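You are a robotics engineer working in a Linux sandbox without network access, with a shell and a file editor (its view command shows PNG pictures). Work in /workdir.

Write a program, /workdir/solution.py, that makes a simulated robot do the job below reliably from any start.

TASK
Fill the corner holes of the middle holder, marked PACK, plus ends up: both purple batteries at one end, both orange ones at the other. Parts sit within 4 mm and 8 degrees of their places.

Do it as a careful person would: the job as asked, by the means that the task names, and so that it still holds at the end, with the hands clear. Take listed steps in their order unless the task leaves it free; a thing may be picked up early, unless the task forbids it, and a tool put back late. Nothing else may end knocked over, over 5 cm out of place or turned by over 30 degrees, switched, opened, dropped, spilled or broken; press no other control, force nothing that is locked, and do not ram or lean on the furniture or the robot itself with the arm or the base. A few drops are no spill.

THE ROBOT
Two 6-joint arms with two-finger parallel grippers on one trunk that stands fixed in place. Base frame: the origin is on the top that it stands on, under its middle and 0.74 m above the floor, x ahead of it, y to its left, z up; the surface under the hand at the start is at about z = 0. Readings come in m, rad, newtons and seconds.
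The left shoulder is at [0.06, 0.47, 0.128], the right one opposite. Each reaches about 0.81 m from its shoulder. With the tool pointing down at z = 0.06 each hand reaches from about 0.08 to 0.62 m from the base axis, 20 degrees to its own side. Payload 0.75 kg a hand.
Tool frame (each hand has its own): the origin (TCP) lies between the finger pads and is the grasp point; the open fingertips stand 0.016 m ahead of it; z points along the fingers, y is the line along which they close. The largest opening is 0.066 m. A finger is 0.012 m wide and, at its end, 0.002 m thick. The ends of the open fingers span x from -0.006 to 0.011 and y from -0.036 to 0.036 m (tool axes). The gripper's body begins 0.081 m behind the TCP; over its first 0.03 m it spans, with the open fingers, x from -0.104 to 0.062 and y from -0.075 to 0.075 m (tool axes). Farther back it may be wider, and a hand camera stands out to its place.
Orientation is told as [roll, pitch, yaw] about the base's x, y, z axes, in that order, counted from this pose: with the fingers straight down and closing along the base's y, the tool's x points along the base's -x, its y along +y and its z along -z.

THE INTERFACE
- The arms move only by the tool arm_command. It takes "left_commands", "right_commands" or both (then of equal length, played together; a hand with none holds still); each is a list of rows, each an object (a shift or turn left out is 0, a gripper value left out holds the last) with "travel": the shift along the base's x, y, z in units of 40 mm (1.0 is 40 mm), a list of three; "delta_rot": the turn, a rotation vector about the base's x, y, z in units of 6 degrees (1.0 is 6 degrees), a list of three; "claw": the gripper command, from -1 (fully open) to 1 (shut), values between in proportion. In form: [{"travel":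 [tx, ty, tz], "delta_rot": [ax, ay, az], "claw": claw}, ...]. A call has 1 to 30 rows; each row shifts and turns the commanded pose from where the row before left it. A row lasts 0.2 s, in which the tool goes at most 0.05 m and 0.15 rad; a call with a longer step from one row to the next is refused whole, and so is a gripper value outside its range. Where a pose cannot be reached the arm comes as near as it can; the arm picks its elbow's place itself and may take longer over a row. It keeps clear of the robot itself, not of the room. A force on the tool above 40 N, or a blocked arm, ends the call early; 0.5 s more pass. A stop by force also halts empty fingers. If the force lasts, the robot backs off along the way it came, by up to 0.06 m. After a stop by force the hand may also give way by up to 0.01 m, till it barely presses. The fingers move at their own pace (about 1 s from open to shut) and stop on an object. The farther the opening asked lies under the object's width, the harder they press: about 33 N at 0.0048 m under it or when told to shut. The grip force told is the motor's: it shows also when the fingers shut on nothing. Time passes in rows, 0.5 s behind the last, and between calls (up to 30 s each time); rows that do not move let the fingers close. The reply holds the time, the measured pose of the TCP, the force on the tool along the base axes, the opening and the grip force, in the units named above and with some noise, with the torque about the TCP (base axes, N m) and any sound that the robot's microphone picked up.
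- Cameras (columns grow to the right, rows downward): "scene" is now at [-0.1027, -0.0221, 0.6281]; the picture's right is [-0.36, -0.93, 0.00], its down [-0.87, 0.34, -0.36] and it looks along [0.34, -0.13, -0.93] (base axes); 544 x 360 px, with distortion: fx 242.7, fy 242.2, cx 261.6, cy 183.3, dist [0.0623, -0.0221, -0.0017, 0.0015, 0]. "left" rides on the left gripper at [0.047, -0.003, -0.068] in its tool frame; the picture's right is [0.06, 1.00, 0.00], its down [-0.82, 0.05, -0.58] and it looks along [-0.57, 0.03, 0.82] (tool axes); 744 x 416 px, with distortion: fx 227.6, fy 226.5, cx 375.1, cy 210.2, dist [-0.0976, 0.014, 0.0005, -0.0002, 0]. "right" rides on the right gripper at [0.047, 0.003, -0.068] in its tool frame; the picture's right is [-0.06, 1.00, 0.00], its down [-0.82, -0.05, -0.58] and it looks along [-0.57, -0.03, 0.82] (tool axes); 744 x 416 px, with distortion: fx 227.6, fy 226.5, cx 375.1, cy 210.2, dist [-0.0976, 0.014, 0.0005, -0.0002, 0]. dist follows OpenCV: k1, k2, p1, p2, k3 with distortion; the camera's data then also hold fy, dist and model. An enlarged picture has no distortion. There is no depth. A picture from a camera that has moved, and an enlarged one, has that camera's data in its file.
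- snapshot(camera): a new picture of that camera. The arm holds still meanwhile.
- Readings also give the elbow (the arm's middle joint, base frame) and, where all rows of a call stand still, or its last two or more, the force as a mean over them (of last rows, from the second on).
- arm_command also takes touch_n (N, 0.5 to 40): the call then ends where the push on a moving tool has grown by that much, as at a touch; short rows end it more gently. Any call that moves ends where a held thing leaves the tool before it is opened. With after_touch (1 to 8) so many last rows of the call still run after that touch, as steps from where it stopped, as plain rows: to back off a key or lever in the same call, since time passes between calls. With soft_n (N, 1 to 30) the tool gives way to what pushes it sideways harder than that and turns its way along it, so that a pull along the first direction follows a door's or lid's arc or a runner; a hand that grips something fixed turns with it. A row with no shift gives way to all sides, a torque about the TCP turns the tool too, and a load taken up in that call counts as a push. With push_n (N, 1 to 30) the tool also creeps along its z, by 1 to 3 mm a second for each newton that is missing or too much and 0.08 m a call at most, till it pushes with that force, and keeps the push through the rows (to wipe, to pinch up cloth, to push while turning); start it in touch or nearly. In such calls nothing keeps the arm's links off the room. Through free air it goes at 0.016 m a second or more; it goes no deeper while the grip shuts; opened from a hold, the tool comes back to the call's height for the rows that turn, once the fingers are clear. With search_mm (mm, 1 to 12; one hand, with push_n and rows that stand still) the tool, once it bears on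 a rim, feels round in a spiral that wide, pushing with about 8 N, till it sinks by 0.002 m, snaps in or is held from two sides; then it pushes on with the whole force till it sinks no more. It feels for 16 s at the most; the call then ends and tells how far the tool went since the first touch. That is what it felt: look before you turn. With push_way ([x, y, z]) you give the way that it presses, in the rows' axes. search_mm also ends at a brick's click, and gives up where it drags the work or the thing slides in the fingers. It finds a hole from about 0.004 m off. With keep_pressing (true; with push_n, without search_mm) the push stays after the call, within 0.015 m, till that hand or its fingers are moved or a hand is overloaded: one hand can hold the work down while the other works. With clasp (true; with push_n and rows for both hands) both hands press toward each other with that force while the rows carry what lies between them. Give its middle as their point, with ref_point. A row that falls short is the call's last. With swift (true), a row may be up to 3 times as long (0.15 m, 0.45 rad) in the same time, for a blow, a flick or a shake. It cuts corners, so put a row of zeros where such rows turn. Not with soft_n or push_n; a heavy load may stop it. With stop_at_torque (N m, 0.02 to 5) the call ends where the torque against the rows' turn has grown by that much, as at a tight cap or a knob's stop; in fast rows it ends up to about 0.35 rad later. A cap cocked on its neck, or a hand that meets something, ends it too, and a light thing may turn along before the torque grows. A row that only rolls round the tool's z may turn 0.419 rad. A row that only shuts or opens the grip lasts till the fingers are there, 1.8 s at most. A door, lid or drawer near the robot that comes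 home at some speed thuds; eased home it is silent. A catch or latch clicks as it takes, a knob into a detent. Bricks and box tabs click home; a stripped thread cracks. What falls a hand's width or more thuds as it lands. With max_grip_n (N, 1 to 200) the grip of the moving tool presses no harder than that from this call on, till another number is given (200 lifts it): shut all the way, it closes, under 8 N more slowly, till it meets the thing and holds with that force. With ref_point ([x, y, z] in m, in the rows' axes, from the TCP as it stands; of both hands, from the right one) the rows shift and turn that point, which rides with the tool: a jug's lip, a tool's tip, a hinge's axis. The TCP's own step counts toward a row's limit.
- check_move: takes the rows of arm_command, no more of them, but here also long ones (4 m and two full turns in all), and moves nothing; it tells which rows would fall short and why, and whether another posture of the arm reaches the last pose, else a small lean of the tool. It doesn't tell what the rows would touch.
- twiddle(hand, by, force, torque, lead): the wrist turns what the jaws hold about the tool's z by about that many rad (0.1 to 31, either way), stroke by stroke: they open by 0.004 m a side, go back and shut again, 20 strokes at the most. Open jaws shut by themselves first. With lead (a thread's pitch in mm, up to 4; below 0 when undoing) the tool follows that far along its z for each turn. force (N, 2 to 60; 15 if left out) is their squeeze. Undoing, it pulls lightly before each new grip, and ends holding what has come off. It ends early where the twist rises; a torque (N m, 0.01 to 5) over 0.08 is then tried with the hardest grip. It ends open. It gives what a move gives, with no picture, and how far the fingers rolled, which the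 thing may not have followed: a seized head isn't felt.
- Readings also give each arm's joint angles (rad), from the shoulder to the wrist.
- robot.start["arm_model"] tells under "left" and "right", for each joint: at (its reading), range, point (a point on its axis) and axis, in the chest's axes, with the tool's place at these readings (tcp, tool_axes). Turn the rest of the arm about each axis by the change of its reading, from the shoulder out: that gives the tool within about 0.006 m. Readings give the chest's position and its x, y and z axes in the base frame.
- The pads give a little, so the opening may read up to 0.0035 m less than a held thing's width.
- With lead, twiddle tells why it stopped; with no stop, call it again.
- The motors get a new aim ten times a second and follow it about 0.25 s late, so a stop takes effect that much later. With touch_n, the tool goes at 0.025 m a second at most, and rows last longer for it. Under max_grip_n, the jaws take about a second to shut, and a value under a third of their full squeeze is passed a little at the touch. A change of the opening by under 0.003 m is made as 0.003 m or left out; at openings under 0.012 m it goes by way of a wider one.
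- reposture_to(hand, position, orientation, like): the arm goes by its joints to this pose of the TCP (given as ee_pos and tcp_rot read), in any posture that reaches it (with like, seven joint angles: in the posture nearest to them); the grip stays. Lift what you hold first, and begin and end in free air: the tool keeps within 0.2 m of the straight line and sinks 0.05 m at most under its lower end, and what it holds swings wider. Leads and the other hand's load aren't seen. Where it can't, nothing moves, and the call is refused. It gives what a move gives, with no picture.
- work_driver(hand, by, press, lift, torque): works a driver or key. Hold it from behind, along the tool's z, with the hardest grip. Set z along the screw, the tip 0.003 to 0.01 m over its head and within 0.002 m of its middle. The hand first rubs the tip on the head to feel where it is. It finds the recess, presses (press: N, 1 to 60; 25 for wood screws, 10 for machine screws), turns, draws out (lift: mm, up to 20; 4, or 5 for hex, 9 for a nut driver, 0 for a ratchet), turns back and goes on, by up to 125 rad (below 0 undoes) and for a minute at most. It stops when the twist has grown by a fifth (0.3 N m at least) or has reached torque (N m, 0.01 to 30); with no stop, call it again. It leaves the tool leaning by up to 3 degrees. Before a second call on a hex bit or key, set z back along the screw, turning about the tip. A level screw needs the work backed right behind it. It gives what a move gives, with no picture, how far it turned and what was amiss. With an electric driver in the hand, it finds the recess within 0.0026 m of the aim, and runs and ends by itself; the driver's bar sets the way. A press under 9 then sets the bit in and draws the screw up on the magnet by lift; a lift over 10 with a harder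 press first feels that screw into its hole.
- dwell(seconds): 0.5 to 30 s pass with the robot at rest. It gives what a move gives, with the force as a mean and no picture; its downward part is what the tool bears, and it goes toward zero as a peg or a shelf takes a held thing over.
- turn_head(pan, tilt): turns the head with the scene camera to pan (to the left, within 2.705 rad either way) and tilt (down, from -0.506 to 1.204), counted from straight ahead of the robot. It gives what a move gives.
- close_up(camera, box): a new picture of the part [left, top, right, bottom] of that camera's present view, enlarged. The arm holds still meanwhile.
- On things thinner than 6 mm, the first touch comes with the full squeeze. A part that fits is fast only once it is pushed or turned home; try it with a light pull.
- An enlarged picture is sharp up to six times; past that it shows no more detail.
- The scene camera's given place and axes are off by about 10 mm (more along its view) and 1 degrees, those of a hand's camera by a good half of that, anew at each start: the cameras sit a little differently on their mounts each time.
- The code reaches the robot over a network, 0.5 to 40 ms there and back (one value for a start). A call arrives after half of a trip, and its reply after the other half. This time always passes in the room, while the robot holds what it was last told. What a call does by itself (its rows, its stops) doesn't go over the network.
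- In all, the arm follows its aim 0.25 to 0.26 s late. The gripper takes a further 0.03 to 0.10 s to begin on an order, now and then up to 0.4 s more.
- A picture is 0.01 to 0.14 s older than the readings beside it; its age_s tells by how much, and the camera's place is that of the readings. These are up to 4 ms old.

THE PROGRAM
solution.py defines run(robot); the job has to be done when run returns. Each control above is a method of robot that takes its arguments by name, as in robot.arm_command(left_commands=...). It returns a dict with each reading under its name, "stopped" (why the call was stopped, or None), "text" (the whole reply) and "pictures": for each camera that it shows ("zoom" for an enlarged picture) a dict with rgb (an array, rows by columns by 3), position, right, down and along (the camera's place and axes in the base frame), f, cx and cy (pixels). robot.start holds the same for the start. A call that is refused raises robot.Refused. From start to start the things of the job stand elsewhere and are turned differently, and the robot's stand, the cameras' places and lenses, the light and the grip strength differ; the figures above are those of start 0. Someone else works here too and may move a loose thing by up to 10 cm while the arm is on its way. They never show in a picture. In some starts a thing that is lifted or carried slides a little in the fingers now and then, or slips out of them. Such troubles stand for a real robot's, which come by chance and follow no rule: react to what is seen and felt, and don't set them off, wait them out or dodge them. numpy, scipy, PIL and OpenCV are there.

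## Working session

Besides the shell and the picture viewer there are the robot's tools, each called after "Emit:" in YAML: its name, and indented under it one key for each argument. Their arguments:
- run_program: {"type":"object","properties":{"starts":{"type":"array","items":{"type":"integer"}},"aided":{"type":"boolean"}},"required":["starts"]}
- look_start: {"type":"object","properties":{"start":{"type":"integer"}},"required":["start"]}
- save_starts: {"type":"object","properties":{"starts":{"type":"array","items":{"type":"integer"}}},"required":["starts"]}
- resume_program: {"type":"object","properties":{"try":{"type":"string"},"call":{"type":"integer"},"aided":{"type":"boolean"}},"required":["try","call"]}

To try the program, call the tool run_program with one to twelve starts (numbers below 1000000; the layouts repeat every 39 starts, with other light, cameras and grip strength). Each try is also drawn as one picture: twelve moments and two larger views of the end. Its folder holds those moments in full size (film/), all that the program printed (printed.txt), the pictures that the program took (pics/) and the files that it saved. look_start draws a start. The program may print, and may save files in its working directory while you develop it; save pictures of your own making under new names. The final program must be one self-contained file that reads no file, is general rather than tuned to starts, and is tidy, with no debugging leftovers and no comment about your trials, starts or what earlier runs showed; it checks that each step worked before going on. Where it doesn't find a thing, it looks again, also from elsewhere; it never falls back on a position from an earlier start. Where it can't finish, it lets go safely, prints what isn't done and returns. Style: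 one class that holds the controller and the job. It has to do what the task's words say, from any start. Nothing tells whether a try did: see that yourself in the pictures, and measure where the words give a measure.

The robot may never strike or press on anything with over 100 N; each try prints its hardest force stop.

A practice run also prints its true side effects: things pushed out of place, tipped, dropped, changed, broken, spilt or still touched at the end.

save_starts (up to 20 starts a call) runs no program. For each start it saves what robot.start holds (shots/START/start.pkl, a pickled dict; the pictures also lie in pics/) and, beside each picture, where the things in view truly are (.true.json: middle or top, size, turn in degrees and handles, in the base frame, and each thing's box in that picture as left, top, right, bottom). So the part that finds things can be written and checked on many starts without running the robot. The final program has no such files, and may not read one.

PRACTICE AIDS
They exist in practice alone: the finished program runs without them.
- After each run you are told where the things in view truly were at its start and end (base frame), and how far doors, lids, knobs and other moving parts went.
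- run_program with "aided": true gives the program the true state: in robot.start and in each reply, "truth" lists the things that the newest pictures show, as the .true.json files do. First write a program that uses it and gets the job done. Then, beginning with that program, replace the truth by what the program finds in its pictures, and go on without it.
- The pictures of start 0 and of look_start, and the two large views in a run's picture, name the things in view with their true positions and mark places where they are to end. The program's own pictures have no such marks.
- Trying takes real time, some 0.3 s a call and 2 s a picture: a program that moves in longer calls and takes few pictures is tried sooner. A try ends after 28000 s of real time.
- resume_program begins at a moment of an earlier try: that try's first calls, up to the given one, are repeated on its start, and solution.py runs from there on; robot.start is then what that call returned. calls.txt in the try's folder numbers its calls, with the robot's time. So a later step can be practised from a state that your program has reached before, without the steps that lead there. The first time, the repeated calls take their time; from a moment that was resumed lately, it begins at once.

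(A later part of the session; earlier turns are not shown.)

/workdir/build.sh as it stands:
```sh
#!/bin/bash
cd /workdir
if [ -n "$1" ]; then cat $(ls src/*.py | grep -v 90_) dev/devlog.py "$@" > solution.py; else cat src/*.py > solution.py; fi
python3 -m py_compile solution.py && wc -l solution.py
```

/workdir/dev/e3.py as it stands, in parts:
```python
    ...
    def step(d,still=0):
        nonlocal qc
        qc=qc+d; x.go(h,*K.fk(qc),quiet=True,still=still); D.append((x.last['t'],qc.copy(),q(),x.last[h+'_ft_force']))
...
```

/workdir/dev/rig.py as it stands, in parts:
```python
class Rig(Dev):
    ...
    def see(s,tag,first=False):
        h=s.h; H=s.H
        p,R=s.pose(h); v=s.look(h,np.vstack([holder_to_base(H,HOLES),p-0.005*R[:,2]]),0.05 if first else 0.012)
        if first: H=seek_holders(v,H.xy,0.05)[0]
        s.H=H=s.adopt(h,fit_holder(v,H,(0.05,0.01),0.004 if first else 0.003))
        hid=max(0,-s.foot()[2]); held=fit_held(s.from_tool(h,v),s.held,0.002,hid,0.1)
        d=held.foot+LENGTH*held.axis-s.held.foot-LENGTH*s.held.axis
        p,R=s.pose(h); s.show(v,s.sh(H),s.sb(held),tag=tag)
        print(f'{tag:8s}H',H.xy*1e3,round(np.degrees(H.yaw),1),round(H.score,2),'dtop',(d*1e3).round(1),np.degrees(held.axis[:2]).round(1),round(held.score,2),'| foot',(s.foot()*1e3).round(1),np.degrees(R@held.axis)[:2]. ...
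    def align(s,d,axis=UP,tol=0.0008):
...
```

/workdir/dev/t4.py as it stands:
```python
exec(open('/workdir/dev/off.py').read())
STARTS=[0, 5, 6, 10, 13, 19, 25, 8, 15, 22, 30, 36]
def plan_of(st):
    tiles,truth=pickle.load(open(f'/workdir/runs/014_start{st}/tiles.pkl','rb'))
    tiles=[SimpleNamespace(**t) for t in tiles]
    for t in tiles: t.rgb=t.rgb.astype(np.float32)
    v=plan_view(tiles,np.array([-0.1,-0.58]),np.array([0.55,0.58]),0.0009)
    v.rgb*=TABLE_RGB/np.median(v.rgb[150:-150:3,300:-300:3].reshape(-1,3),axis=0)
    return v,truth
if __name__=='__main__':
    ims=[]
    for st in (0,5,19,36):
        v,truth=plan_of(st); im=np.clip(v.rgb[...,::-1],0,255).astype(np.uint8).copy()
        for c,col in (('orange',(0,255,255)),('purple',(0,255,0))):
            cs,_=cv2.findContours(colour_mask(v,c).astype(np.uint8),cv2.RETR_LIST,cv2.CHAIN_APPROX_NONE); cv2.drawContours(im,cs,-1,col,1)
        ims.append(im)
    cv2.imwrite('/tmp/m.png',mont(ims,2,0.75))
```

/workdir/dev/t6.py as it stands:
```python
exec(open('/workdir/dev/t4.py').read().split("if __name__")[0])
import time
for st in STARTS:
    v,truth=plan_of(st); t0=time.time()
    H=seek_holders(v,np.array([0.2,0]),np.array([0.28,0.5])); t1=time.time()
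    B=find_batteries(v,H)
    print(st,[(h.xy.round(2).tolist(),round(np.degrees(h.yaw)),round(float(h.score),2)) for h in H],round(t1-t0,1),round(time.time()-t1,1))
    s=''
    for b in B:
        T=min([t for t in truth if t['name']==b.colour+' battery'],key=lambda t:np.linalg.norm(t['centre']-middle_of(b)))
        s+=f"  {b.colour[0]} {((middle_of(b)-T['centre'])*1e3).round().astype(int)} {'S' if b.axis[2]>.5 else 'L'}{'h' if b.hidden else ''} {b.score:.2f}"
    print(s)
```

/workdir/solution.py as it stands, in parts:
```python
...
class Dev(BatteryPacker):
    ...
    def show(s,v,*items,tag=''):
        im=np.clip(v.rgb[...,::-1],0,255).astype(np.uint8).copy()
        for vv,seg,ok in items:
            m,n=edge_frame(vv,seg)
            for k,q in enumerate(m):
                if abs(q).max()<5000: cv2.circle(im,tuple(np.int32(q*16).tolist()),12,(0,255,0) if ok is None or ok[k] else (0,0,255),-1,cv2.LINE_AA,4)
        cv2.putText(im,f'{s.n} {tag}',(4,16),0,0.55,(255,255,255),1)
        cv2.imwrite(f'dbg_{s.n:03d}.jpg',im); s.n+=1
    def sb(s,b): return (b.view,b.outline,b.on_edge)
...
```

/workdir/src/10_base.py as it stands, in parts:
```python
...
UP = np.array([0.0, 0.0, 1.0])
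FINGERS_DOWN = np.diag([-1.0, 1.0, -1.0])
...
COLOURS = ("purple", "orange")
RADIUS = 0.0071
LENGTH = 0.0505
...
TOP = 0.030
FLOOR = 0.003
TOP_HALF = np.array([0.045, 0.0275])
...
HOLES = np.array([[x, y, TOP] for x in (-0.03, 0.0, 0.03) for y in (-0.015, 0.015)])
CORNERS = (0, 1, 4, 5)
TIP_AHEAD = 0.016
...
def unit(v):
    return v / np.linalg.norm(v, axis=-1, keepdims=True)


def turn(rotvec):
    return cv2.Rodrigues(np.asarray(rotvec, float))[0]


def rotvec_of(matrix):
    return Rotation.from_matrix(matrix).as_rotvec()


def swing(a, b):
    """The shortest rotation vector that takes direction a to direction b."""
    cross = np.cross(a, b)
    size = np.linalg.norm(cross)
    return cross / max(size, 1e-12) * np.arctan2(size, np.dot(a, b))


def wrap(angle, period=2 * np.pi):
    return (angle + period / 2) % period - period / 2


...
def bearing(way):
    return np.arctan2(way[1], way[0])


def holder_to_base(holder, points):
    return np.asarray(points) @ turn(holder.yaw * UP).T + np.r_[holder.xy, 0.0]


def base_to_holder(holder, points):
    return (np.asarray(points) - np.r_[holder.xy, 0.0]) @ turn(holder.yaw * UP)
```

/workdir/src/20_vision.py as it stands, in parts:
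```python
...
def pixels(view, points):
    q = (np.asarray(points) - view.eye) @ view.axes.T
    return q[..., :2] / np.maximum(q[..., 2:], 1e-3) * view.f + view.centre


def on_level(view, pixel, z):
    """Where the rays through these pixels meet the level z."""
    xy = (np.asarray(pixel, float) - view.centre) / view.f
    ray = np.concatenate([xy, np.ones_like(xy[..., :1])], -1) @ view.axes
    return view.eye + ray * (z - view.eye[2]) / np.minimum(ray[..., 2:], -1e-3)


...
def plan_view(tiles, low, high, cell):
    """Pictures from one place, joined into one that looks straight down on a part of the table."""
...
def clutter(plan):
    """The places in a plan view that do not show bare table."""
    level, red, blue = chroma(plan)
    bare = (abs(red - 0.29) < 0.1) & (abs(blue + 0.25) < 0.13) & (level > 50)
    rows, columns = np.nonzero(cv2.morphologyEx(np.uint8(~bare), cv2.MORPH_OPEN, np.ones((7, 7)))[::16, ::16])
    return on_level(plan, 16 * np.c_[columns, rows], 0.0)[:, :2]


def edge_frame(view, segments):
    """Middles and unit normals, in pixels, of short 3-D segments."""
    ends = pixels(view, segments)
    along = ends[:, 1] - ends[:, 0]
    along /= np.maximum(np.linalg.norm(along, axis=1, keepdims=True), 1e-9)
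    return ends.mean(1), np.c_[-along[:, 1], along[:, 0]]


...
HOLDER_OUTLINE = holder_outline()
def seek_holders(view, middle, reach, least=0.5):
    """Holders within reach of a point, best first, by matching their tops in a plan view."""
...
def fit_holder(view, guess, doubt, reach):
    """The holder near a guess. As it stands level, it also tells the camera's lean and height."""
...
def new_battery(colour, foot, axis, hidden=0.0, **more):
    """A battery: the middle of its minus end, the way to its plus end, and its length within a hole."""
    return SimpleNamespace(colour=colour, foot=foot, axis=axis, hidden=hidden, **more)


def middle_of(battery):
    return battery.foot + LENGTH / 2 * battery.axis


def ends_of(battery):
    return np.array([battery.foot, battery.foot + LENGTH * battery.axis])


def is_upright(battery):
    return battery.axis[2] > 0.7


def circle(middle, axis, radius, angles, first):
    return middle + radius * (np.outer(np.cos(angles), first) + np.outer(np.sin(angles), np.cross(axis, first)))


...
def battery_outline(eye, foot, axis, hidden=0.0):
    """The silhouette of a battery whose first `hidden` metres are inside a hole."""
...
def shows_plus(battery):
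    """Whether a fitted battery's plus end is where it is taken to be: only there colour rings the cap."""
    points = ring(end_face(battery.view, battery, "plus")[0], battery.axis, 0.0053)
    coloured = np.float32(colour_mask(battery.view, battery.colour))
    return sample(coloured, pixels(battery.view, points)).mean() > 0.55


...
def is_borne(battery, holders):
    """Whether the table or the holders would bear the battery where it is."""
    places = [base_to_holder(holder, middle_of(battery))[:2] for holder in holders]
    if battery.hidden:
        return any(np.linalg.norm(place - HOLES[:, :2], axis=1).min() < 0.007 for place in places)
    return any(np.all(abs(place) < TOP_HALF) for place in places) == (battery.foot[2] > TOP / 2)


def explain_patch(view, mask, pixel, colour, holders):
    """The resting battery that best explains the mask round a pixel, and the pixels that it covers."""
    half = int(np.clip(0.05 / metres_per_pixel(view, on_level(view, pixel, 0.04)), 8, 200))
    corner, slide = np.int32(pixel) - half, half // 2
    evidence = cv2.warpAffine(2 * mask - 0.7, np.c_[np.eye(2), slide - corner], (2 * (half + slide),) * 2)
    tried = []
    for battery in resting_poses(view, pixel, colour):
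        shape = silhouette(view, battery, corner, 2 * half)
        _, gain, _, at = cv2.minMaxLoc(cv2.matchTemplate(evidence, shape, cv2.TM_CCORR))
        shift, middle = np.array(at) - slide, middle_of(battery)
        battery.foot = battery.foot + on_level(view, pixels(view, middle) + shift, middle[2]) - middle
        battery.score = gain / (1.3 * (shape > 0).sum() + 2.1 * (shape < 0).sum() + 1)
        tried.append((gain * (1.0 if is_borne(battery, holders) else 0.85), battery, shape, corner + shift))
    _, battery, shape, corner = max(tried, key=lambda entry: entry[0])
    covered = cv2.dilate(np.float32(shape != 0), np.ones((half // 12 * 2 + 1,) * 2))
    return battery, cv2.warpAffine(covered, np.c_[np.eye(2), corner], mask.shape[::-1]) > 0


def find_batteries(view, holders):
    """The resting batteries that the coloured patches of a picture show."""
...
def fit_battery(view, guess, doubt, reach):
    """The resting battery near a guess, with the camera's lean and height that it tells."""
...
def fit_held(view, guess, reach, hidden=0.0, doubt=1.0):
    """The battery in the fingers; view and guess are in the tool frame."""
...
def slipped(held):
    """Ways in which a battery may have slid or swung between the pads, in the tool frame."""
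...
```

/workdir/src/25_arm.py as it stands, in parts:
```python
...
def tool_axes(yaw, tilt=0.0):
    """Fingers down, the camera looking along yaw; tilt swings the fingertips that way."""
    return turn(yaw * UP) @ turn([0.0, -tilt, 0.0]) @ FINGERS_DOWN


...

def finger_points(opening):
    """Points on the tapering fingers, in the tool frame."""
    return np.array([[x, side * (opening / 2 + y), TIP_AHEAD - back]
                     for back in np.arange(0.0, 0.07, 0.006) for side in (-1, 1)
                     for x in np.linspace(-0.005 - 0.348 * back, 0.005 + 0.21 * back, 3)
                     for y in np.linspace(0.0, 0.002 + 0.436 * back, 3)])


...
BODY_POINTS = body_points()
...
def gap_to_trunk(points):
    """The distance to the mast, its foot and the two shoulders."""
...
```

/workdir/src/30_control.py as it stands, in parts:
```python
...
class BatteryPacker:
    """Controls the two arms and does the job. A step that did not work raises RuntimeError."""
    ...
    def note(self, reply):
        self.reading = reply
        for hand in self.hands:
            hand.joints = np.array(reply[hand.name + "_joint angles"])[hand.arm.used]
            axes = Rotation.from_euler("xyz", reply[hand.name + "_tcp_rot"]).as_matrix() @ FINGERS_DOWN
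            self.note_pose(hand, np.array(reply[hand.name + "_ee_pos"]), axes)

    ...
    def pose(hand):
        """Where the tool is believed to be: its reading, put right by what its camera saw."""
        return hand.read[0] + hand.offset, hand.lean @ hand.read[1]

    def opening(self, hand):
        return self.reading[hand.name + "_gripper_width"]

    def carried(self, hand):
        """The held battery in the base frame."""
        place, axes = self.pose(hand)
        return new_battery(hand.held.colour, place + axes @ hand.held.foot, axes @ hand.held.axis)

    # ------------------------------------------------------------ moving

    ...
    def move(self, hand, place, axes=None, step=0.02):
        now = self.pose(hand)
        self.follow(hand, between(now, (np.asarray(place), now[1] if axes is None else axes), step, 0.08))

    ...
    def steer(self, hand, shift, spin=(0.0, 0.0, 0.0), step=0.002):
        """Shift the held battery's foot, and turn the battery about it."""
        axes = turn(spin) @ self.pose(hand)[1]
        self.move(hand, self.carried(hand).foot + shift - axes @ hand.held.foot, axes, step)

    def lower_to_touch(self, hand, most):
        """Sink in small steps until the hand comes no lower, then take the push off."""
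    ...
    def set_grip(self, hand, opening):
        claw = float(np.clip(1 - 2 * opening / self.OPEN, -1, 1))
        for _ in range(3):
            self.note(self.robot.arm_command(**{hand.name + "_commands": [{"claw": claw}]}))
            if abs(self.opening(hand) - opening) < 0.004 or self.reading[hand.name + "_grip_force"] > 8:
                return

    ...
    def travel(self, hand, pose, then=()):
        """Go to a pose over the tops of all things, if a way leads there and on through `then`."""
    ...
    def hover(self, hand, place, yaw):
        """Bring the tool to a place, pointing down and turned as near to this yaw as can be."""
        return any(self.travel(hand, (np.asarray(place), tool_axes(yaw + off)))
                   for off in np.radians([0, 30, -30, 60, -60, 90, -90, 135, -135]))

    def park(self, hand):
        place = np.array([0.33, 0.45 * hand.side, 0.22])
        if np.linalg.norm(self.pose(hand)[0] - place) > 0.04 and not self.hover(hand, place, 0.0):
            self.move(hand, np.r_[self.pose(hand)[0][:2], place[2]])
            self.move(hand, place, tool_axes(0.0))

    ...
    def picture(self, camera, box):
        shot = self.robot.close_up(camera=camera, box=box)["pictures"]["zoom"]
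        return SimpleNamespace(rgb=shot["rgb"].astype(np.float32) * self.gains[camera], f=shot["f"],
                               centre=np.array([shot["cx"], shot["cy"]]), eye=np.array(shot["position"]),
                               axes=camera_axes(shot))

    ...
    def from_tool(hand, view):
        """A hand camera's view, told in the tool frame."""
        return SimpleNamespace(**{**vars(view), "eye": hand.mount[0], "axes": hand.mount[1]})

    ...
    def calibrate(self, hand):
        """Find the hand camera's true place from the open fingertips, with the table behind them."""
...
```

```bash
cd /workdir; python3 - <<'E'
p='src/20_vision.py'; s=open(p).read()
s=s.replace('''        tried.append((gain * (1.0 if is_borne(battery, holders) else 0.85), battery, shape, corner + shift))''','''        merit = gain * max(battery.score, 0.0) ** 0.7 * (1.0 if is_borne(battery, holders) else 0.8)
        tried.append((merit, battery, shape, corner + shift))''')
open(p,'w').write(s)
E
python3 dev/t6.py | grep -v '\[(\['
cat > src/40_job.py <<'E'
    # ------------------------------------------------------------ knowing where things are

    def survey(self):
        """Move the arms aside and find the holders and batteries with the head camera."""
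        for hand in self.hands:
            self.park(hand)
        self.note(self.robot.turn_head(pan=0.0, tilt=1.204))
        width, height = np.array(self.lenses["scene"]["rgb"].shape[1::-1]) // 3
        tiles = [self.picture("scene", [int(v) for v in (left, top, left + width, top + height)])
                 for top in (height // 2, height // 2 + height - 2) for left in (2, width, 2 * width - 2)]
        plan = plan_view(tiles, np.array([-0.1, -0.58]), np.array([0.55, 0.58]), 0.0009)
        self.balance("scene", plan)
        self.holders = seek_holders(plan, np.array([0.2, 0.0]), np.array([0.28, 0.5]))[:3]
        self.batteries = find_batteries(plan, self.holders)
        places = clutter(plan)
        for holder in self.holders:
            places = places[np.linalg.norm(places - holder.xy, axis=1) > 0.1]
        for battery in self.batteries:
            places = places[np.linalg.norm(places - middle_of(battery)[:2], axis=1) > 0.05]
        self.clutter = places[(places[:, 0] > 0.2) & (abs(places[:, 1]) < 0.52)]
        if not self.sees_all():
            self.look_around()
        self.name_pack()

    def sees_all(self):
        colours = [battery.colour for battery in self.batteries]
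        return len(self.holders) >= 3 and all(colours.count(colour) >= 2 for colour in COLOURS)

    def look_around(self):
        """Search with the hand cameras, from the far side, for what the head does not see."""
        for x, y, yaw in ((0.2, 0.06, 2.6), (0.2, 0.28, 2.6), (0.06, 0.2, 1.0), (0.3, 0.2, 0.0)):
            for hand in self.hands:
                if not self.sees_all() and self.hover(hand, [x, y * hand.side, 0.22], -yaw * hand.side):
                    self.set_grip(hand, self.OPEN)
                    place = self.pose(hand)[0] * [1, 1, 0]
                    self.notice(self.look(hand, place, 0.25), place, 0.2)
                    self.park(hand)

    def notice(self, view, place, reach):
        """Take over the things that a hand camera shows round a place; returns the batteries."""
        holders = seek_holders(view, place, reach, 0.55)
        for holder in holders:
            known = min(self.holders, key=lambda old: np.linalg.norm(old.xy - holder.xy), default=None)
            if known and np.linalg.norm(known.xy - holder.xy) < 0.12:
                known.xy, known.yaw = holder.xy, known.yaw + wrap(holder.yaw - known.yaw, np.pi)
            else:
                self.holders.append(holder)
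        seen = [battery for battery in find_batteries(view, holders or self.holders)
                if np.linalg.norm((middle_of(battery) - place)[:2]) < reach]
        for battery in seen:
            self.forget(battery, 0.055)
        self.batteries += seen
        return seen

    def forget(self, battery, within):
        """Strike the known battery nearest to this one from the list."""
        known = nearest(self.batteries, battery, within)
        self.batteries = [other for other in self.batteries if other is not known]

    def name_pack(self):
        """PACK is the holder between the other two. Each colour gets the end nearer to its batteries."""
        if len(self.holders) >= 3:
            three = self.holders[:3]
            pack = min(three, key=lambda one: sum(np.linalg.norm(one.xy - other.xy) for other in three))
        else:
            pack = self.pack and next((one for one in self.holders
                                       if np.linalg.norm(one.xy - self.pack.xy) < 0.12), None)
        if not pack:
            raise RuntimeError("did not find the three holders")
        before = self.pack.yaw if self.pack else pack.yaw
        pack.yaw, self.pack = before + wrap(pack.yaw - before, np.pi), pack
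        if not self.wanted:
            side = sum(base_to_holder(pack, battery.foot)[0] * (1 if battery.colour == COLOURS[0] else -1)
                       for battery in self.batteries)
            self.wanted = {hole: COLOURS[int(HOLES[hole, 0] * side < 0) if side else hole // 4] for hole in CORNERS}

    def seat_of(self, hole):
        """The battery that belongs in a corner hole, as it stands there."""
        foot = holder_to_base(self.pack, HOLES[hole]) * [1, 1, 0] + FLOOR * UP
        return new_battery(self.wanted[hole], foot, UP, TOP - FLOOR)

    def next_hole(self, colour):
        """The free hole of this colour that lies farthest from the trunk."""
        free = [hole for hole in CORNERS if self.wanted[hole] == colour and hole not in self.filled]
        return max(free, key=lambda hole: self.seat_of(hole).foot[0], default=None)

    def next_battery(self):
        """The loose battery to take next: one on PACK first, one that gave trouble last."""
        seated = {hole: nearest(self.batteries, self.seat_of(hole), 0.016) for hole in self.filled}
        self.filled = {hole for hole, battery in seated.items() if battery}
        loose = [battery for battery in self.batteries if self.next_hole(battery.colour) is not None
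                 and not any(battery is other for other in seated.values())]

        def rank(battery):
            middle = middle_of(battery)
            on_pack = np.all(abs(base_to_holder(self.pack, middle)[:2]) < TOP_HALF + 0.004)
            tries = sum(np.linalg.norm((middle - place)[:2]) < 0.03 for place in self.troubles)
            return tries - 3 * on_pack + (battery.score < 0.5) + 0.5 * (not is_upright(battery))

        return min(loose, key=rank, default=None)

    def free_place(self, hand):
        """A bare spot in easy reach, as far from everything as a slanting hand needs."""
        taken = np.vstack([self.clutter] + [middle_of(battery)[:2] for battery in self.batteries]
                          + [holder_to_base(holder, HOLES * 1.8)[:, :2] for holder in self.holders])
        spots = np.array([[x, y * hand.side] for x in np.arange(0.2, 0.39, 0.02) for y in np.arange(0.0, 0.3, 0.02)])
        spots = spots[abs(np.linalg.norm(spots - hand.shoulder, axis=1) - 0.38) < 0.1]
        room = np.linalg.norm(spots[:, None] - taken, axis=2).min(1)
        way = np.linalg.norm(spots - self.pose(hand)[0][:2], axis=1)
        return spots[np.argmax(np.minimum(room, 0.17) - 0.1 * way)]

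    # ------------------------------------------------------------ taking a battery

    def sight(self, hand, battery, doubt=(0.04, 0.006), margin=0.013):
        """Measure a resting battery with the hand camera."""
        view = self.look(hand, ends_of(battery), margin)
        found = fit_battery(view, battery, doubt, 0.004)
        if found.score < 0.7:
            again = nearest(find_batteries(view, self.holders), battery, 0.03)
            if again and is_upright(again) == is_upright(battery):
                shift = pixels(view, middle_of(again))
                shift = on_level(view, shift, middle_of(battery)[2]) - middle_of(battery)
                guess = new_battery(battery.colour, battery.foot + shift, battery.axis, battery.hidden)
                found = max(found, fit_battery(view, guess, doubt, 0.003), key=lambda fit: fit.score)
        if found.score < 0.45:
            raise RuntimeError(f"lost sight of the {battery.colour} battery")
        return self.adopt(hand, found)

    def inspect(self, hand, battery):
        """Hover over where the head saw a battery and find out how it and its neighbours rest."""
        self.set_grip(hand, self.OPEN)
        place = middle_of(battery) * [1, 1, 0]
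        if not self.hover(hand, place + self.HOVER * UP, 0.0):
            raise RuntimeError(f"found no way to the {battery.colour} battery")
        view = self.look(hand, place + TOP * UP, 0.085)
        battery = nearest(self.notice(view, place, 0.11), battery, 0.11)
        if not battery:
            raise RuntimeError("the battery is no longer where the head saw it")
        found = fit_battery(view, battery, (0.07, 0.01), 0.004)
        if found.score < 0.4:
            raise RuntimeError(f"cannot make out how the {battery.colour} battery rests")
        found = self.adopt(hand, found)
        self.notice(found.view, place, 0.11)
        self.forget(found, 0.02)
        return found

    def grip_pose(self, battery, grip):
        """The tool's pose for a grip; its yaw counts from the way a lying battery's minus end points."""
        if is_upright(battery):
            return battery.foot + self.GRIP_HEIGHT * UP, tool_axes(grip.yaw)
        axes = tool_axes(bearing(-battery.axis) + grip.yaw, grip.tilt)
        tips = middle_of(battery) + grip.along * battery.axis + (0.005 * np.sin(grip.tilt) - RADIUS + 0.002) * UP
        return tips - TIP_AHEAD * axes[:, 2], axes

    def approach(self, hand, battery, grips):
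        """Go over the battery for the grip that leaves most room; returns that grip, or None."""
        def merit(grip):
            place, axes = self.grip_pose(battery, grip)
            room = min(self.room((place + rise * UP, axes), grip.opening + 0.002) for rise in (0.0, 0.015, 0.03))
            turned = np.linalg.norm(rotvec_of(axes @ FINGERS_DOWN.T))
            return min(room, 0.016) - 0.001 * turned if room > 0.001 else -1.0

        for value, grip in sorted(((merit(grip), grip) for grip in grips), key=lambda entry: -entry[0]):
            place, axes = self.grip_pose(battery, grip)
            if value > -1.0 and self.travel(hand, (place + 0.045 * UP, axes), [(place, axes)]):
                return grip
        return None

    def grasp(self, hand, battery, grip):
        """Come down round the battery under the camera's eye, and shut the fingers on it."""
        self.set_grip(hand, grip.opening)
        for rise, within in ((0.027, 0.003), (0.0, 0.0022)):
            for _ in range(4):
                place, axes = self.grip_pose(battery, grip)
                self.move(hand, place + rise * UP, axes, 0.008)
                battery = self.sight(hand, battery)
                miss = self.grip_pose(battery, grip)[0] + rise * UP - self.pose(hand)[0]
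                if abs(miss).max() < within:
                    break
            if abs(miss).max() > 0.005:
                raise RuntimeError(f"could not bring the fingers round the {battery.colour} battery")
        place, axes = self.pose(hand)
        self.set_grip(hand, 0.0)
        if not -0.005 < self.opening(hand) - grip.width < 0.003:
            raise RuntimeError(f"the fingers did not shut squarely on the {battery.colour} battery")
        middle, axis = (middle_of(battery) - place) @ axes * [1, 0, 1], battery.axis @ axes
        axis = unit(axis * [1, 0, 1]) if grip.width < LENGTH else axis
        hand.held = new_battery(battery.colour, middle - LENGTH / 2 * axis, axis)
        self.rise(hand, battery.hidden + 0.012, 0.004)

    def track_held(self, hand, view, hidden=0.0):
        """Measure the battery in the fingers anew, as it may have slid."""
        view = self.from_tool(hand, view)
        found = fit_held(view, hand.held, 0.0015, hidden, 0.5)
        if found.score < 0.75:
            fits = [fit_held(view, guess, 0.003, hidden) for guess in slipped(hand.held)]
            found = max([found] + fits, key=lambda fit: fit.score)
        if found.score > 0.5:
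            hand.held = found
        return found.score > 0.5

    def check_held(self, hand):
        return self.track_held(hand, self.look(hand, ends_of(self.carried(hand)), 0.018))

    def let_go(self, hand, opening):
        self.set_grip(hand, opening)
        hand.held = None
        self.rise(hand, 0.04, 0.006)

    def set_down(self, hand):
        """Put the held battery on a free spot: standing if the grip allows that, else lying."""
        spot = self.free_place(hand)
        across = bearing(spot - hand.shoulder) + np.pi / 2 * hand.side
        standing = hand.held.axis[2] < -0.45
        for yaw in across + np.radians([0, 180, -45, 45, -90, 90, -135, 135]):
            axes = tool_axes(yaw)
            axis = axes @ hand.held.axis
            axes = turn(swing(axis, UP if standing else unit(axis * [1, 1, 0]))) @ axes
            place = np.r_[spot, LENGTH / 2 if standing else RADIUS] - axes @ middle_of(hand.held)
            if self.travel(hand, (place + 0.018 * UP, axes), [(place, axes)]):
                break
        else:
            raise RuntimeError("found no way to a free spot")
        if standing and self.check_held(hand):
            self.steer(hand, np.zeros(3), swing(self.carried(hand).axis, UP))
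        self.lower_to_touch(hand, 0.05)
        self.let_go(hand, min(self.opening(hand) + 0.02, self.OPEN))

    def stand_up(self, hand, battery):
        """Stand a lying battery on its minus end; where there is no room for that, lay it in the open."""
        slanting = [new_grip(self.STRADDLE, tilt=self.SLANT, along=0.003)]
        for _ in range(2):
            grip = self.approach(hand, battery, slanting)
            if grip:
                battery = self.sight(hand, battery, margin=0.025)
                if shows_plus(battery):
                    break
            battery = new_battery(battery.colour, ends_of(battery)[1], -battery.axis)
        else:
            yaws = (0.0, np.pi)
            grip = self.approach(hand, battery, [new_grip(self.LOOSE, yaw, along=along) for yaw in yaws
                                                 for along in (0.0, -0.014, 0.014)]
                                 + [new_grip(self.OPEN, yaw - np.pi / 2, width=LENGTH) for yaw in yaws])
            if not grip:
                raise RuntimeError(f"there is no room for the fingers round the {battery.colour} battery")
            battery = self.sight(hand, battery, margin=0.025)
        self.grasp(hand, battery, grip)
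        self.set_down(hand)

    def take(self, hand, battery):
        """Take a standing battery by its plus end."""
        grip = self.approach(hand, battery, [new_grip(self.STRADDLE, yaw) for yaw in np.radians(range(0, 360, 15))])
        if not grip:
            raise RuntimeError(f"there is no room for the hand round the {battery.colour} battery")
        battery = self.sight(hand, battery, margin=0.025)
        if not shows_plus(battery):
            raise RuntimeError(f"the {battery.colour} battery does not show its plus end")
        self.grasp(hand, battery, grip)
        if not self.check_held(hand):
            raise RuntimeError("cannot make out the battery in the fingers")

    # ------------------------------------------------------------ filling a hole

    def measure_pack(self, hand, view, reach):
        """Fit PACK in a hand camera's view, searching within reach if it is not where it was."""
        found = fit_holder(view, self.pack, (0.05, 0.01), 0.003)
        if found.score < 0.6:
            for guess in seek_holders(view, self.pack.xy, reach, 0.35)[:2]:
                guess.yaw = self.pack.yaw + wrap(guess.yaw - self.pack.yaw, np.pi)
                found = max(found, fit_holder(view, guess, (0.07, 0.01), 0.004), key=lambda fit: fit.score)
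        if found.score < 0.4:
            raise RuntimeError("lost sight of PACK")
        found = self.adopt(hand, found)
        self.pack.xy, self.pack.yaw = found.xy, found.yaw

    def watch(self, hand, hole):
        """Where the held battery's foot is from the middle of a hole's rim, and the battery's axis."""
        points = np.vstack([holder_to_base(self.pack, HOLES), ends_of(self.carried(hand))])
        view = self.look(hand, points, 0.014)
        self.measure_pack(hand, view, 0.03)
        if not self.track_held(hand, view, max(TOP - self.carried(hand).foot[2], 0.0)):
            raise RuntimeError("cannot make out the battery in the fingers")
        battery = self.carried(hand)
        return battery.foot - holder_to_base(self.pack, HOLES[hole]), battery.axis

    def carry_over(self, hand, hole):
        """Bring the held battery over its hole, with the fingers closing along the holder."""
        for _ in range(3):
            rim = holder_to_base(self.pack, HOLES[hole])
            square = wrap(self.pack.yaw - np.pi / 2, np.pi)
            for yaw in square + np.radians([0, 25, -25, 180, 155, 205, 50, -50]):
                axes = turn(swing(tool_axes(yaw) @ hand.held.axis, UP)) @ tool_axes(yaw)
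                high, low = (rim + rise * UP - axes @ hand.held.foot for rise in (0.049, FLOOR - TOP))
                if (gap_to_trunk(low + BODY_POINTS @ axes.T) > 0.005
                        and self.travel(hand, (high, axes), [(low, axes)])):
                    break
            else:
                raise RuntimeError("found no way to PACK")
            self.measure_pack(hand, self.look(hand, np.r_[self.pack.xy, TOP], 0.1), 0.11)
            if np.linalg.norm(holder_to_base(self.pack, HOLES[hole]) - rim) < 0.03:
                return
        raise RuntimeError("PACK does not stay in its place")

    def line_up(self, hand, hole, frame):
        """Hold the battery leaning, with its low edge just over the hole."""
        leaning = turn(self.LEAN * frame[1]) @ UP
        goal, within = np.array([-0.003, 0.0, 0.006]), np.array([0.0018, 0.0007, 0.002])
        battery = self.carried(hand)
        foot, axis = battery.foot - holder_to_base(self.pack, HOLES[hole]), battery.axis
        if foot[2] > 0.03:
            self.steer(hand, np.r_[-foot[:2], 0.0], step=0.01)
            self.steer(hand, (goal + 0.008 * UP) @ frame - foot * UP, swing(axis, leaning), 0.008)
        for tries in range(12):
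            foot, axis = self.watch(hand, hole)
            miss, spin = goal - frame @ foot, swing(axis, leaning)
            crooked = np.linalg.norm(spin) > 0.04
            if np.all(abs(miss) < within * (1 + 0.08 * tries)) and not crooked:
                return foot
            self.steer(hand, (miss * (abs(miss) > 0.7 * within)) @ frame, spin * crooked, 0.003)
        raise RuntimeError("could not hold the battery still over its hole")

    def thread(self, hand, hole):
        """Dip the leaning battery's low edge into the hole and right it there; True once it is in."""
        toward = unit(np.r_[hand.shoulder - self.seat_of(hole).foot[:2], 0.0])
        frame = np.array([toward, np.cross(UP, toward), UP])
        foot = self.line_up(hand, hole, frame)
        for ahead, depth, righted, needed in ((-0.003, 0.001, 0.0, -0.0025), (0.0005, 0.004, 0.15, 0.0005),
                                              (0.0005, 0.009, 0.5, 0.004)):
            shift = (np.array([ahead, 0.0, -depth]) - frame @ foot) * [1, 0, 1] @ frame
            self.steer(hand, shift, -righted * self.LEAN * frame[1])
            foot, _ = self.watch(hand, hole)
            if -foot[2] < needed or abs(frame[1] @ foot) > 0.0022:
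                return False
        return True

    def seat(self, hand, hole):
        """Lower the threaded battery to the bottom of its hole and let go."""
        foot, axis = self.carried(hand).foot - holder_to_base(self.pack, HOLES[hole]), self.carried(hand).axis
        self.steer(hand, -foot - 0.014 * UP, swing(axis, UP))
        for _ in range(4):
            foot, axis = self.watch(hand, hole)
            deepest = min(TOP - FLOOR - 0.002, hand.held.foot[2] - TIP_AHEAD - 0.005)
            if foot[2] < 0.0025 - deepest:
                return self.let_go(hand, self.LOOSE)
            self.steer(hand, (-foot[2] - deepest) * UP, step=0.003)
        raise RuntimeError("the battery does not go down in its hole")

    def confirm(self, hand, hole):
        """See from above that the hole holds its battery, down, upright and with the plus end up."""
        seat = self.seat_of(hole)
        view = self.look(hand, np.vstack([holder_to_base(self.pack, HOLES), ends_of(seat)]), 0.016)
        self.measure_pack(hand, view, 0.03)
        seat, view = self.seat_of(hole), self.placed(hand, view)
        found = fit_battery(view, seat, (0.002, 0.004), 0.002)
        miss = found.foot - seat.foot - (found.view.eye - view.eye)
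        if found.score < 0.45 or abs(miss).max() > 0.003 or not shows_plus(found):
            raise RuntimeError(f"the {seat.colour} battery does not sit in its hole")
        self.filled.add(hole)

    def insert(self, hand):
        hole = self.next_hole(hand.held.colour)
        self.carry_over(hand, hole)
        for _ in range(6):
            if self.thread(hand, hole):
                self.seat(hand, hole)
                return self.confirm(hand, hole)
            self.rise(hand, TOP + 0.009 - self.carried(hand).foot[2], 0.003)
        raise RuntimeError("the battery did not find its hole")

    # ------------------------------------------------------------ the job

    def reaches(self, hand, place):
        return 0.1 < np.linalg.norm(place[:2] - hand.shoulder) < 0.575

    def bring(self, battery):
        """Take one battery a step further: into its hole if it stands, else onto its foot."""
        seat = self.seat_of(self.next_hole(battery.colour))
        tries = sum(np.linalg.norm((middle_of(battery) - place)[:2]) < 0.03 for place in self.troubles[:-1])
        hands = [hand for hand in self.hands if self.reaches(hand, middle_of(battery))]
        hands.sort(key=lambda hand: (not self.reaches(hand, seat.foot),
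                                     np.linalg.norm(np.array([battery.foot, seat.foot])[:, :2] - hand.shoulder)))
        if not hands:
            raise RuntimeError(f"the {battery.colour} battery is out of reach")
        hand = hands[tries // 2 % len(hands)]
        battery = self.inspect(hand, battery)
        for hole in set(CORNERS) - self.filled:
            if battery.hidden and nearest([battery], self.seat_of(hole), 0.006):
                return self.confirm(hand, hole)
        if not is_upright(battery):
            return self.stand_up(hand, battery)
        self.take(hand, battery)
        if self.reaches(hand, seat.foot):
            self.insert(hand)
        else:
            self.set_down(hand)

    def recover(self, hand):
        """After a setback: draw the hand up and set down what it still holds."""
        if hand.held and self.opening(hand) < RADIUS:
            hand.held = None
        if not hand.held and self.pose(hand)[0][2] < 0.1 and RADIUS < self.opening(hand) < self.LOOSE - 0.004:
            self.set_grip(hand, self.LOOSE)
        if self.pose(hand)[0][2] < 0.1:
            self.rise(hand, 0.045, 0.005)
        if hand.held:
            self.set_down(hand)
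        hand.lean, hand.offset = np.eye(3), np.zeros(3)

    def attempt(self, step, *arguments):
        """Try a step; tell what went wrong instead of raising it."""
        try:
            return step(*arguments)
        except (RuntimeError, self.robot.Refused) as trouble:
            print("Setback:", trouble)
            return False

    def one_round(self):
        """Look at the table and deal with one battery; True once nothing is left to do."""
        for hand in self.hands:
            if not hand.calibrated:
                self.calibrate(hand)
                self.park(hand)
        self.survey()
        battery = self.next_battery()
        if len(self.filled) == len(CORNERS):
            return True
        if not battery:
            raise RuntimeError("found no battery for the holes that are still empty")
        self.troubles.append(middle_of(battery))
        self.bring(battery)
        return None

    def work(self):
        for hand in self.hands:
            self.attempt(self.park, hand)
        for _ in range(self.ROUNDS):
            outcome = self.attempt(self.one_round)
            if outcome:
                print("Done: all four corner holes of PACK hold their batteries, plus ends up.")
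                return
            for hand in self.hands if outcome is False else ():
                any(self.attempt(self.recover, hand) is None for _ in range(3))
        for hand in self.hands:
            self.attempt(self.park, hand)
        missing = [self.wanted[hole] for hole in self.wanted if hole not in self.filled] or ["any"]
        print("Not done: no battery is seated in the corner holes for:", ", ".join(missing))
E
cat > src/90_run.py <<'E'


def run(robot):
    BatteryPacker(robot).work()
E
python3 - <<'E'
p='/workdir/src/20_vision.py'; s=open(p).read()
s=s.replace('''def circle(middle''','''def nearest(batteries, battery, within):
    """Of these batteries, the one of the same colour that is nearest to the given one, or None."""
    def apart(other):
        return np.linalg.norm((middle_of(other) - middle_of(battery))[:2])

    return min((other for other in batteries if other.colour == battery.colour and apart(other) < within),
               key=apart, default=None)


def circle(middle''',1)
open(p,'w').write(s)
p='/workdir/src/25_arm.py'; s=open(p).read()
s=s.replace('''def finger_points(''','''def new_grip(opening, yaw=0.0, tilt=0.0, along=0.0, width=2 * RADIUS):
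    """A way to take a battery: how the open hand stands, where along it, and how wide it is there."""
    return SimpleNamespace(opening=opening, yaw=yaw, tilt=tilt, along=along, width=width)


def finger_points(''',1)
open(p,'w').write(s)
p='/workdir/src/30_control.py'; s=open(p).read()
s=s.replace('''        place, axes = self.pose(hand)
        view.eye, view.axes = place + axes @ hand.mount[0], hand.mount[1] @ axes.T
        return view
''','''        return self.placed(hand, view)

    def placed(self, hand, view):
        """A hand camera's view from where the tool is now believed to be."""
        place, axes = self.pose(hand)
        return SimpleNamespace(**{**vars(view), "eye": place + axes @ hand.mount[0], "axes": hand.mount[1] @ axes.T})
''')
open(p,'w').write(s)
E
cat > dev/devlog.py <<'E'


import time, traceback, builtins
np.set_printoptions(precision=1,suppress=True,linewidth=200)
LOG=open('log.txt','w')
def log(*a): builtins.print(*a,file=LOG,flush=True)
def mm(v): return np.round(np.asarray(v,float)*1e3,1)
class Dev(BatteryPacker):
    def __init__(s,robot):
        super().__init__(robot); s.n=0; s.depth=0; s.stats=[]; s.last=None
    def show(s,v,*items,tag=''):
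        im=np.clip(v.rgb[...,::-1],0,255).astype(np.uint8).copy()
        for vv,seg in items:
            for q in edge_frame(vv,seg)[0]:
                if abs(q).max()<5000: cv2.circle(im,tuple(np.int32(q*16).tolist()),8,(0,255,0),-1,cv2.LINE_AA,4)
        cv2.putText(im,f'{s.n} {tag}',(4,16),0,0.55,(255,255,255),1)
        cv2.imwrite(f'dbg_{s.n:03d}.jpg',im); s.n+=1; return f'#{s.n-1}'
    def sb(s,b,v=None): v=v or b.view; return v,battery_outline(v.eye,b.foot,b.axis,b.hidden)
    def look(s,*a): s.last=super().look(*a); return s.last
    def tell(s,b): return f"{b.colour[0]}{'S' if is_upright(b) else 'L'}{'h' if b.hidden else ''} {mm(middle_of(b))} {getattr(b,'score',0):.2f}"
    def st(s,h): return f"lean {np.degrees(rotvec_of(h.lean))} dz {h.offset[2]*1e3:.1f}"
    def balance(s,c,v):
        super().balance(c,v)
        if c=='scene': s.plan=v
    def survey(s):
        try: super().survey()
        finally:
            log(f"== t {s.reading['t']:.0f} survey",s.show(s.plan,*[s.sb(b,s.plan) for b in s.batteries]),[(mm(h.xy).tolist(),round(np.degrees(h.yaw))) for h in s.holders],[s.tell(b) for b in s.batteries],len(s.clutter),s.filled)
    def inspect(s,h,b):
        log('inspect',h.name,s.tell(b))
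        b=super().inspect(h,b); log('  found',s.show(b.view,s.sb(b),tag='inspect'),s.tell(b),s.st(h),[s.tell(o) for o in s.batteries]); return b
    def sight(s,h,b,*a,**k):
        b=super().sight(h,b,*a,**k); p,R=s.pose(h)
        log('  sight',s.show(b.view,s.sb(b),tag='sight'),s.tell(b),'in tool',mm((middle_of(b)-p)@R),s.st(h)); return b
    def approach(s,h,b,g):
        g=super().approach(h,b,g); log('  grip',g and (round(np.degrees(g.yaw)),round(np.degrees(g.tilt)),g.along,g.opening,round(s.room(s.grip_pose(b,g),g.opening)*1e3))); return g
    def check_held(s,h):
        r=super().check_held(h); v=s.from_tool(h,s.last)
        log('  held',s.show(v,s.sb(h.held,v),tag='held'),r,mm(h.held.foot),np.degrees(h.held.axis[:2]),round(getattr(h.held,'score',0),2),s.opening(h)); return r
    def adopt(s,h,f):
        if hasattr(f,'xy'): s.hs=f.score
        return super().adopt(h,f)
    def watch(s,h,hole):
        foot,axis=super().watch(h,hole)
        t=unit(np.r_[h.shoulder-s.seat_of(hole).foot[:2],0]); F=np.array([t,np.cross(UP,t),UP]); v=s.from_tool(h,s.last)
        log('   ',traceback.extract_stack()[-2].name[:7],s.show(v,s.sb(h.held,v),(s.placed(h,v),holder_to_base(s.pack,HOLDER_OUTLINE)),tag='watch'),'foot',mm(F@foot),'ax',np.degrees(F@axis)[:2],'H',mm(s.pack.xy),f'{np.degrees(s.pack.yaw):.1f} {s.hs:.2f}','held',mm(h.held.foot),f'{np.degrees(h.held.axis[0]):.1f} {h.held.score:.2f}','F',F@np.array(s.reading[h.name+'_ft_force']))
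        return foot,axis
    def thread(s,h,hole):
        r=super().thread(h,hole); s.stats.append('+' if r else '-'); log('  thread',r); return r
    def confirm(s,h,hole):
        try: super().confirm(h,hole)
        finally: v=s.placed(h,s.last); log('  confirm',s.show(v,s.sb(s.seat_of(hole),v),tag='confirm'),s.filled)
    def set_down(s,h):
        log('  set_down',mm(s.free_place(h))); s.stats.append('D'); return super().set_down(h)
    def attempt(s,step,*a):
        try: return step(*a)
        except (RuntimeError,s.robot.Refused) as e:
            log('SETBACK',e,s.last and s.show(s.last,tag='setback'),[f.name for f in traceback.extract_tb(e.__traceback__)]); print('Setback:',str(e)[:150]); s.stats.append('!'); return False
E
cat > dev/job.py <<'E'
def run(robot):
    s=Dev(robot); s.work(); print(''.join(s.stats))
E
./build.sh dev/job.py
```

```text
  p [-1 13  0] L 0.96  p [ 3  6 -1] S 0.68  o [3 4 0] S 0.99  o [7 6 0] S 0.95
  p [16  7  0] S 1.00  p [18  9 -1] S 0.81  o [20 21 -3] S 0.95  o [15 19  0] S 0.94
  p [ 5 -2  0] S 1.00  p [ 5 -1 -1] S 0.70  o [ 4 -1  0] S 0.94  o [ 6 -2  0] S 0.79
  p [-28   7   0] S 0.95  p [-23   8  -1] S 0.71  o [-21   5   0] S 0.94  o [-21   5   0] S 0.98
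  p [ 3 -7  0] S 0.96  p [ 0 -5 -1] S 0.66  o [  3  -4 -18] L 0.88  o [ 1 -8  0] S 0.84
  p [  5 -18   0] S 0.93  p [  5 -15  -1] S 0.54  o [ 11 -21   0] S 0.91  o [ 10 -18   0] S 0.94
  p [10  5 -1] S 0.71  p [9 5 0] S 1.00  o [13  6  0] S 1.00  o [13  7 -3] S 0.75
  p [-18   1   0] S 0.94  p [-20   0  -1] S 0.67  o [-23  -3   0] S 0.99  o [-19  -3   0] S 1.00
  p [ 9 13  0] S 0.92  p [12  9 -1] S 0.61  o [15  7  0] S 0.88  o [12  9  0] S 0.83
  p [ 4 -5  0] S 1.00  p [ 2 -2 -1] S 0.72  o [11  6  0] S 0.98  o [3 0 0] S 0.95
  p [-8 11  0] S 1.00  p [-8 10 -1] S 0.73  o [-10   8   0] S 0.96  o [-9  9  0] S 0.98
  p [ 10 -14   0] S 1.00  p [ 10 -11  -1] S 0.80  o [  9 -11   0] S 0.98  o [  7 -12   0] S 0.98
1424 solution.py
```

Emit:
run_program:
  starts: [1]
  aided: true

```text
start 1: the program ran to its end; ended at 479 s after 533 calls; force stops 0; side effects: none; picture: runs/015_start1/film.png
truly, at the start (base frame, m): purple battery middle [0.111, 0.032, 0.056], turned -70.0 degrees; purple battery middle [0.167, -0.052, 0.025], turned 3.0 degrees; orange battery middle [-0.003, 0.125, 0.025], turned 59.0 degrees; orange battery middle [0.243, 0.128, 0.025], turned 77.0 degrees; pack holder middle [0.11, 0.05, 0.015], turned -90.0 degrees; lithium rack middle [0.11, 0.31, 0.015], turned -90.0 degrees; small stock bin middle [0.5, 0.33, 0.035], turned -93.0 degrees; alkaline rack middle [0.11, -0.21, 0.015], turned -90.0 degrees; small stock bin middle [0.5, 0.47, 0.035], turned -88.0 degrees
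truly, at the end (base frame, m): purple battery middle [0.115, 0.036, 0.028], turned -65.0 degrees; purple battery middle [0.085, 0.037, 0.028], turned -92.0 degrees; orange battery middle [0.085, 0.098, 0.028], turned 95.0 degrees; orange battery middle [0.116, 0.096, 0.028], turned 78.0 degrees; small stock bin middle [0.5, 0.47, 0.035], turned -88.0 degrees; small stock bin middle [0.5, 0.33, 0.035], turned -93.0 degrees; lithium rack middle [0.11, 0.31, 0.015], turned -90.0 degrees; alkaline rack middle [0.11, -0.21, 0.015], turned -90.0 degrees
Setback: cannot make out the battery in the fingers
Setback: cannot make out the battery in the fingers
Setback: the battery did not find its hole
Setback: cannot make out the battery in the fingers
Done: all four corner holes of PACK hold their batteries, plus ends up.
-+-+!D+!D+------!D-+!D+
```

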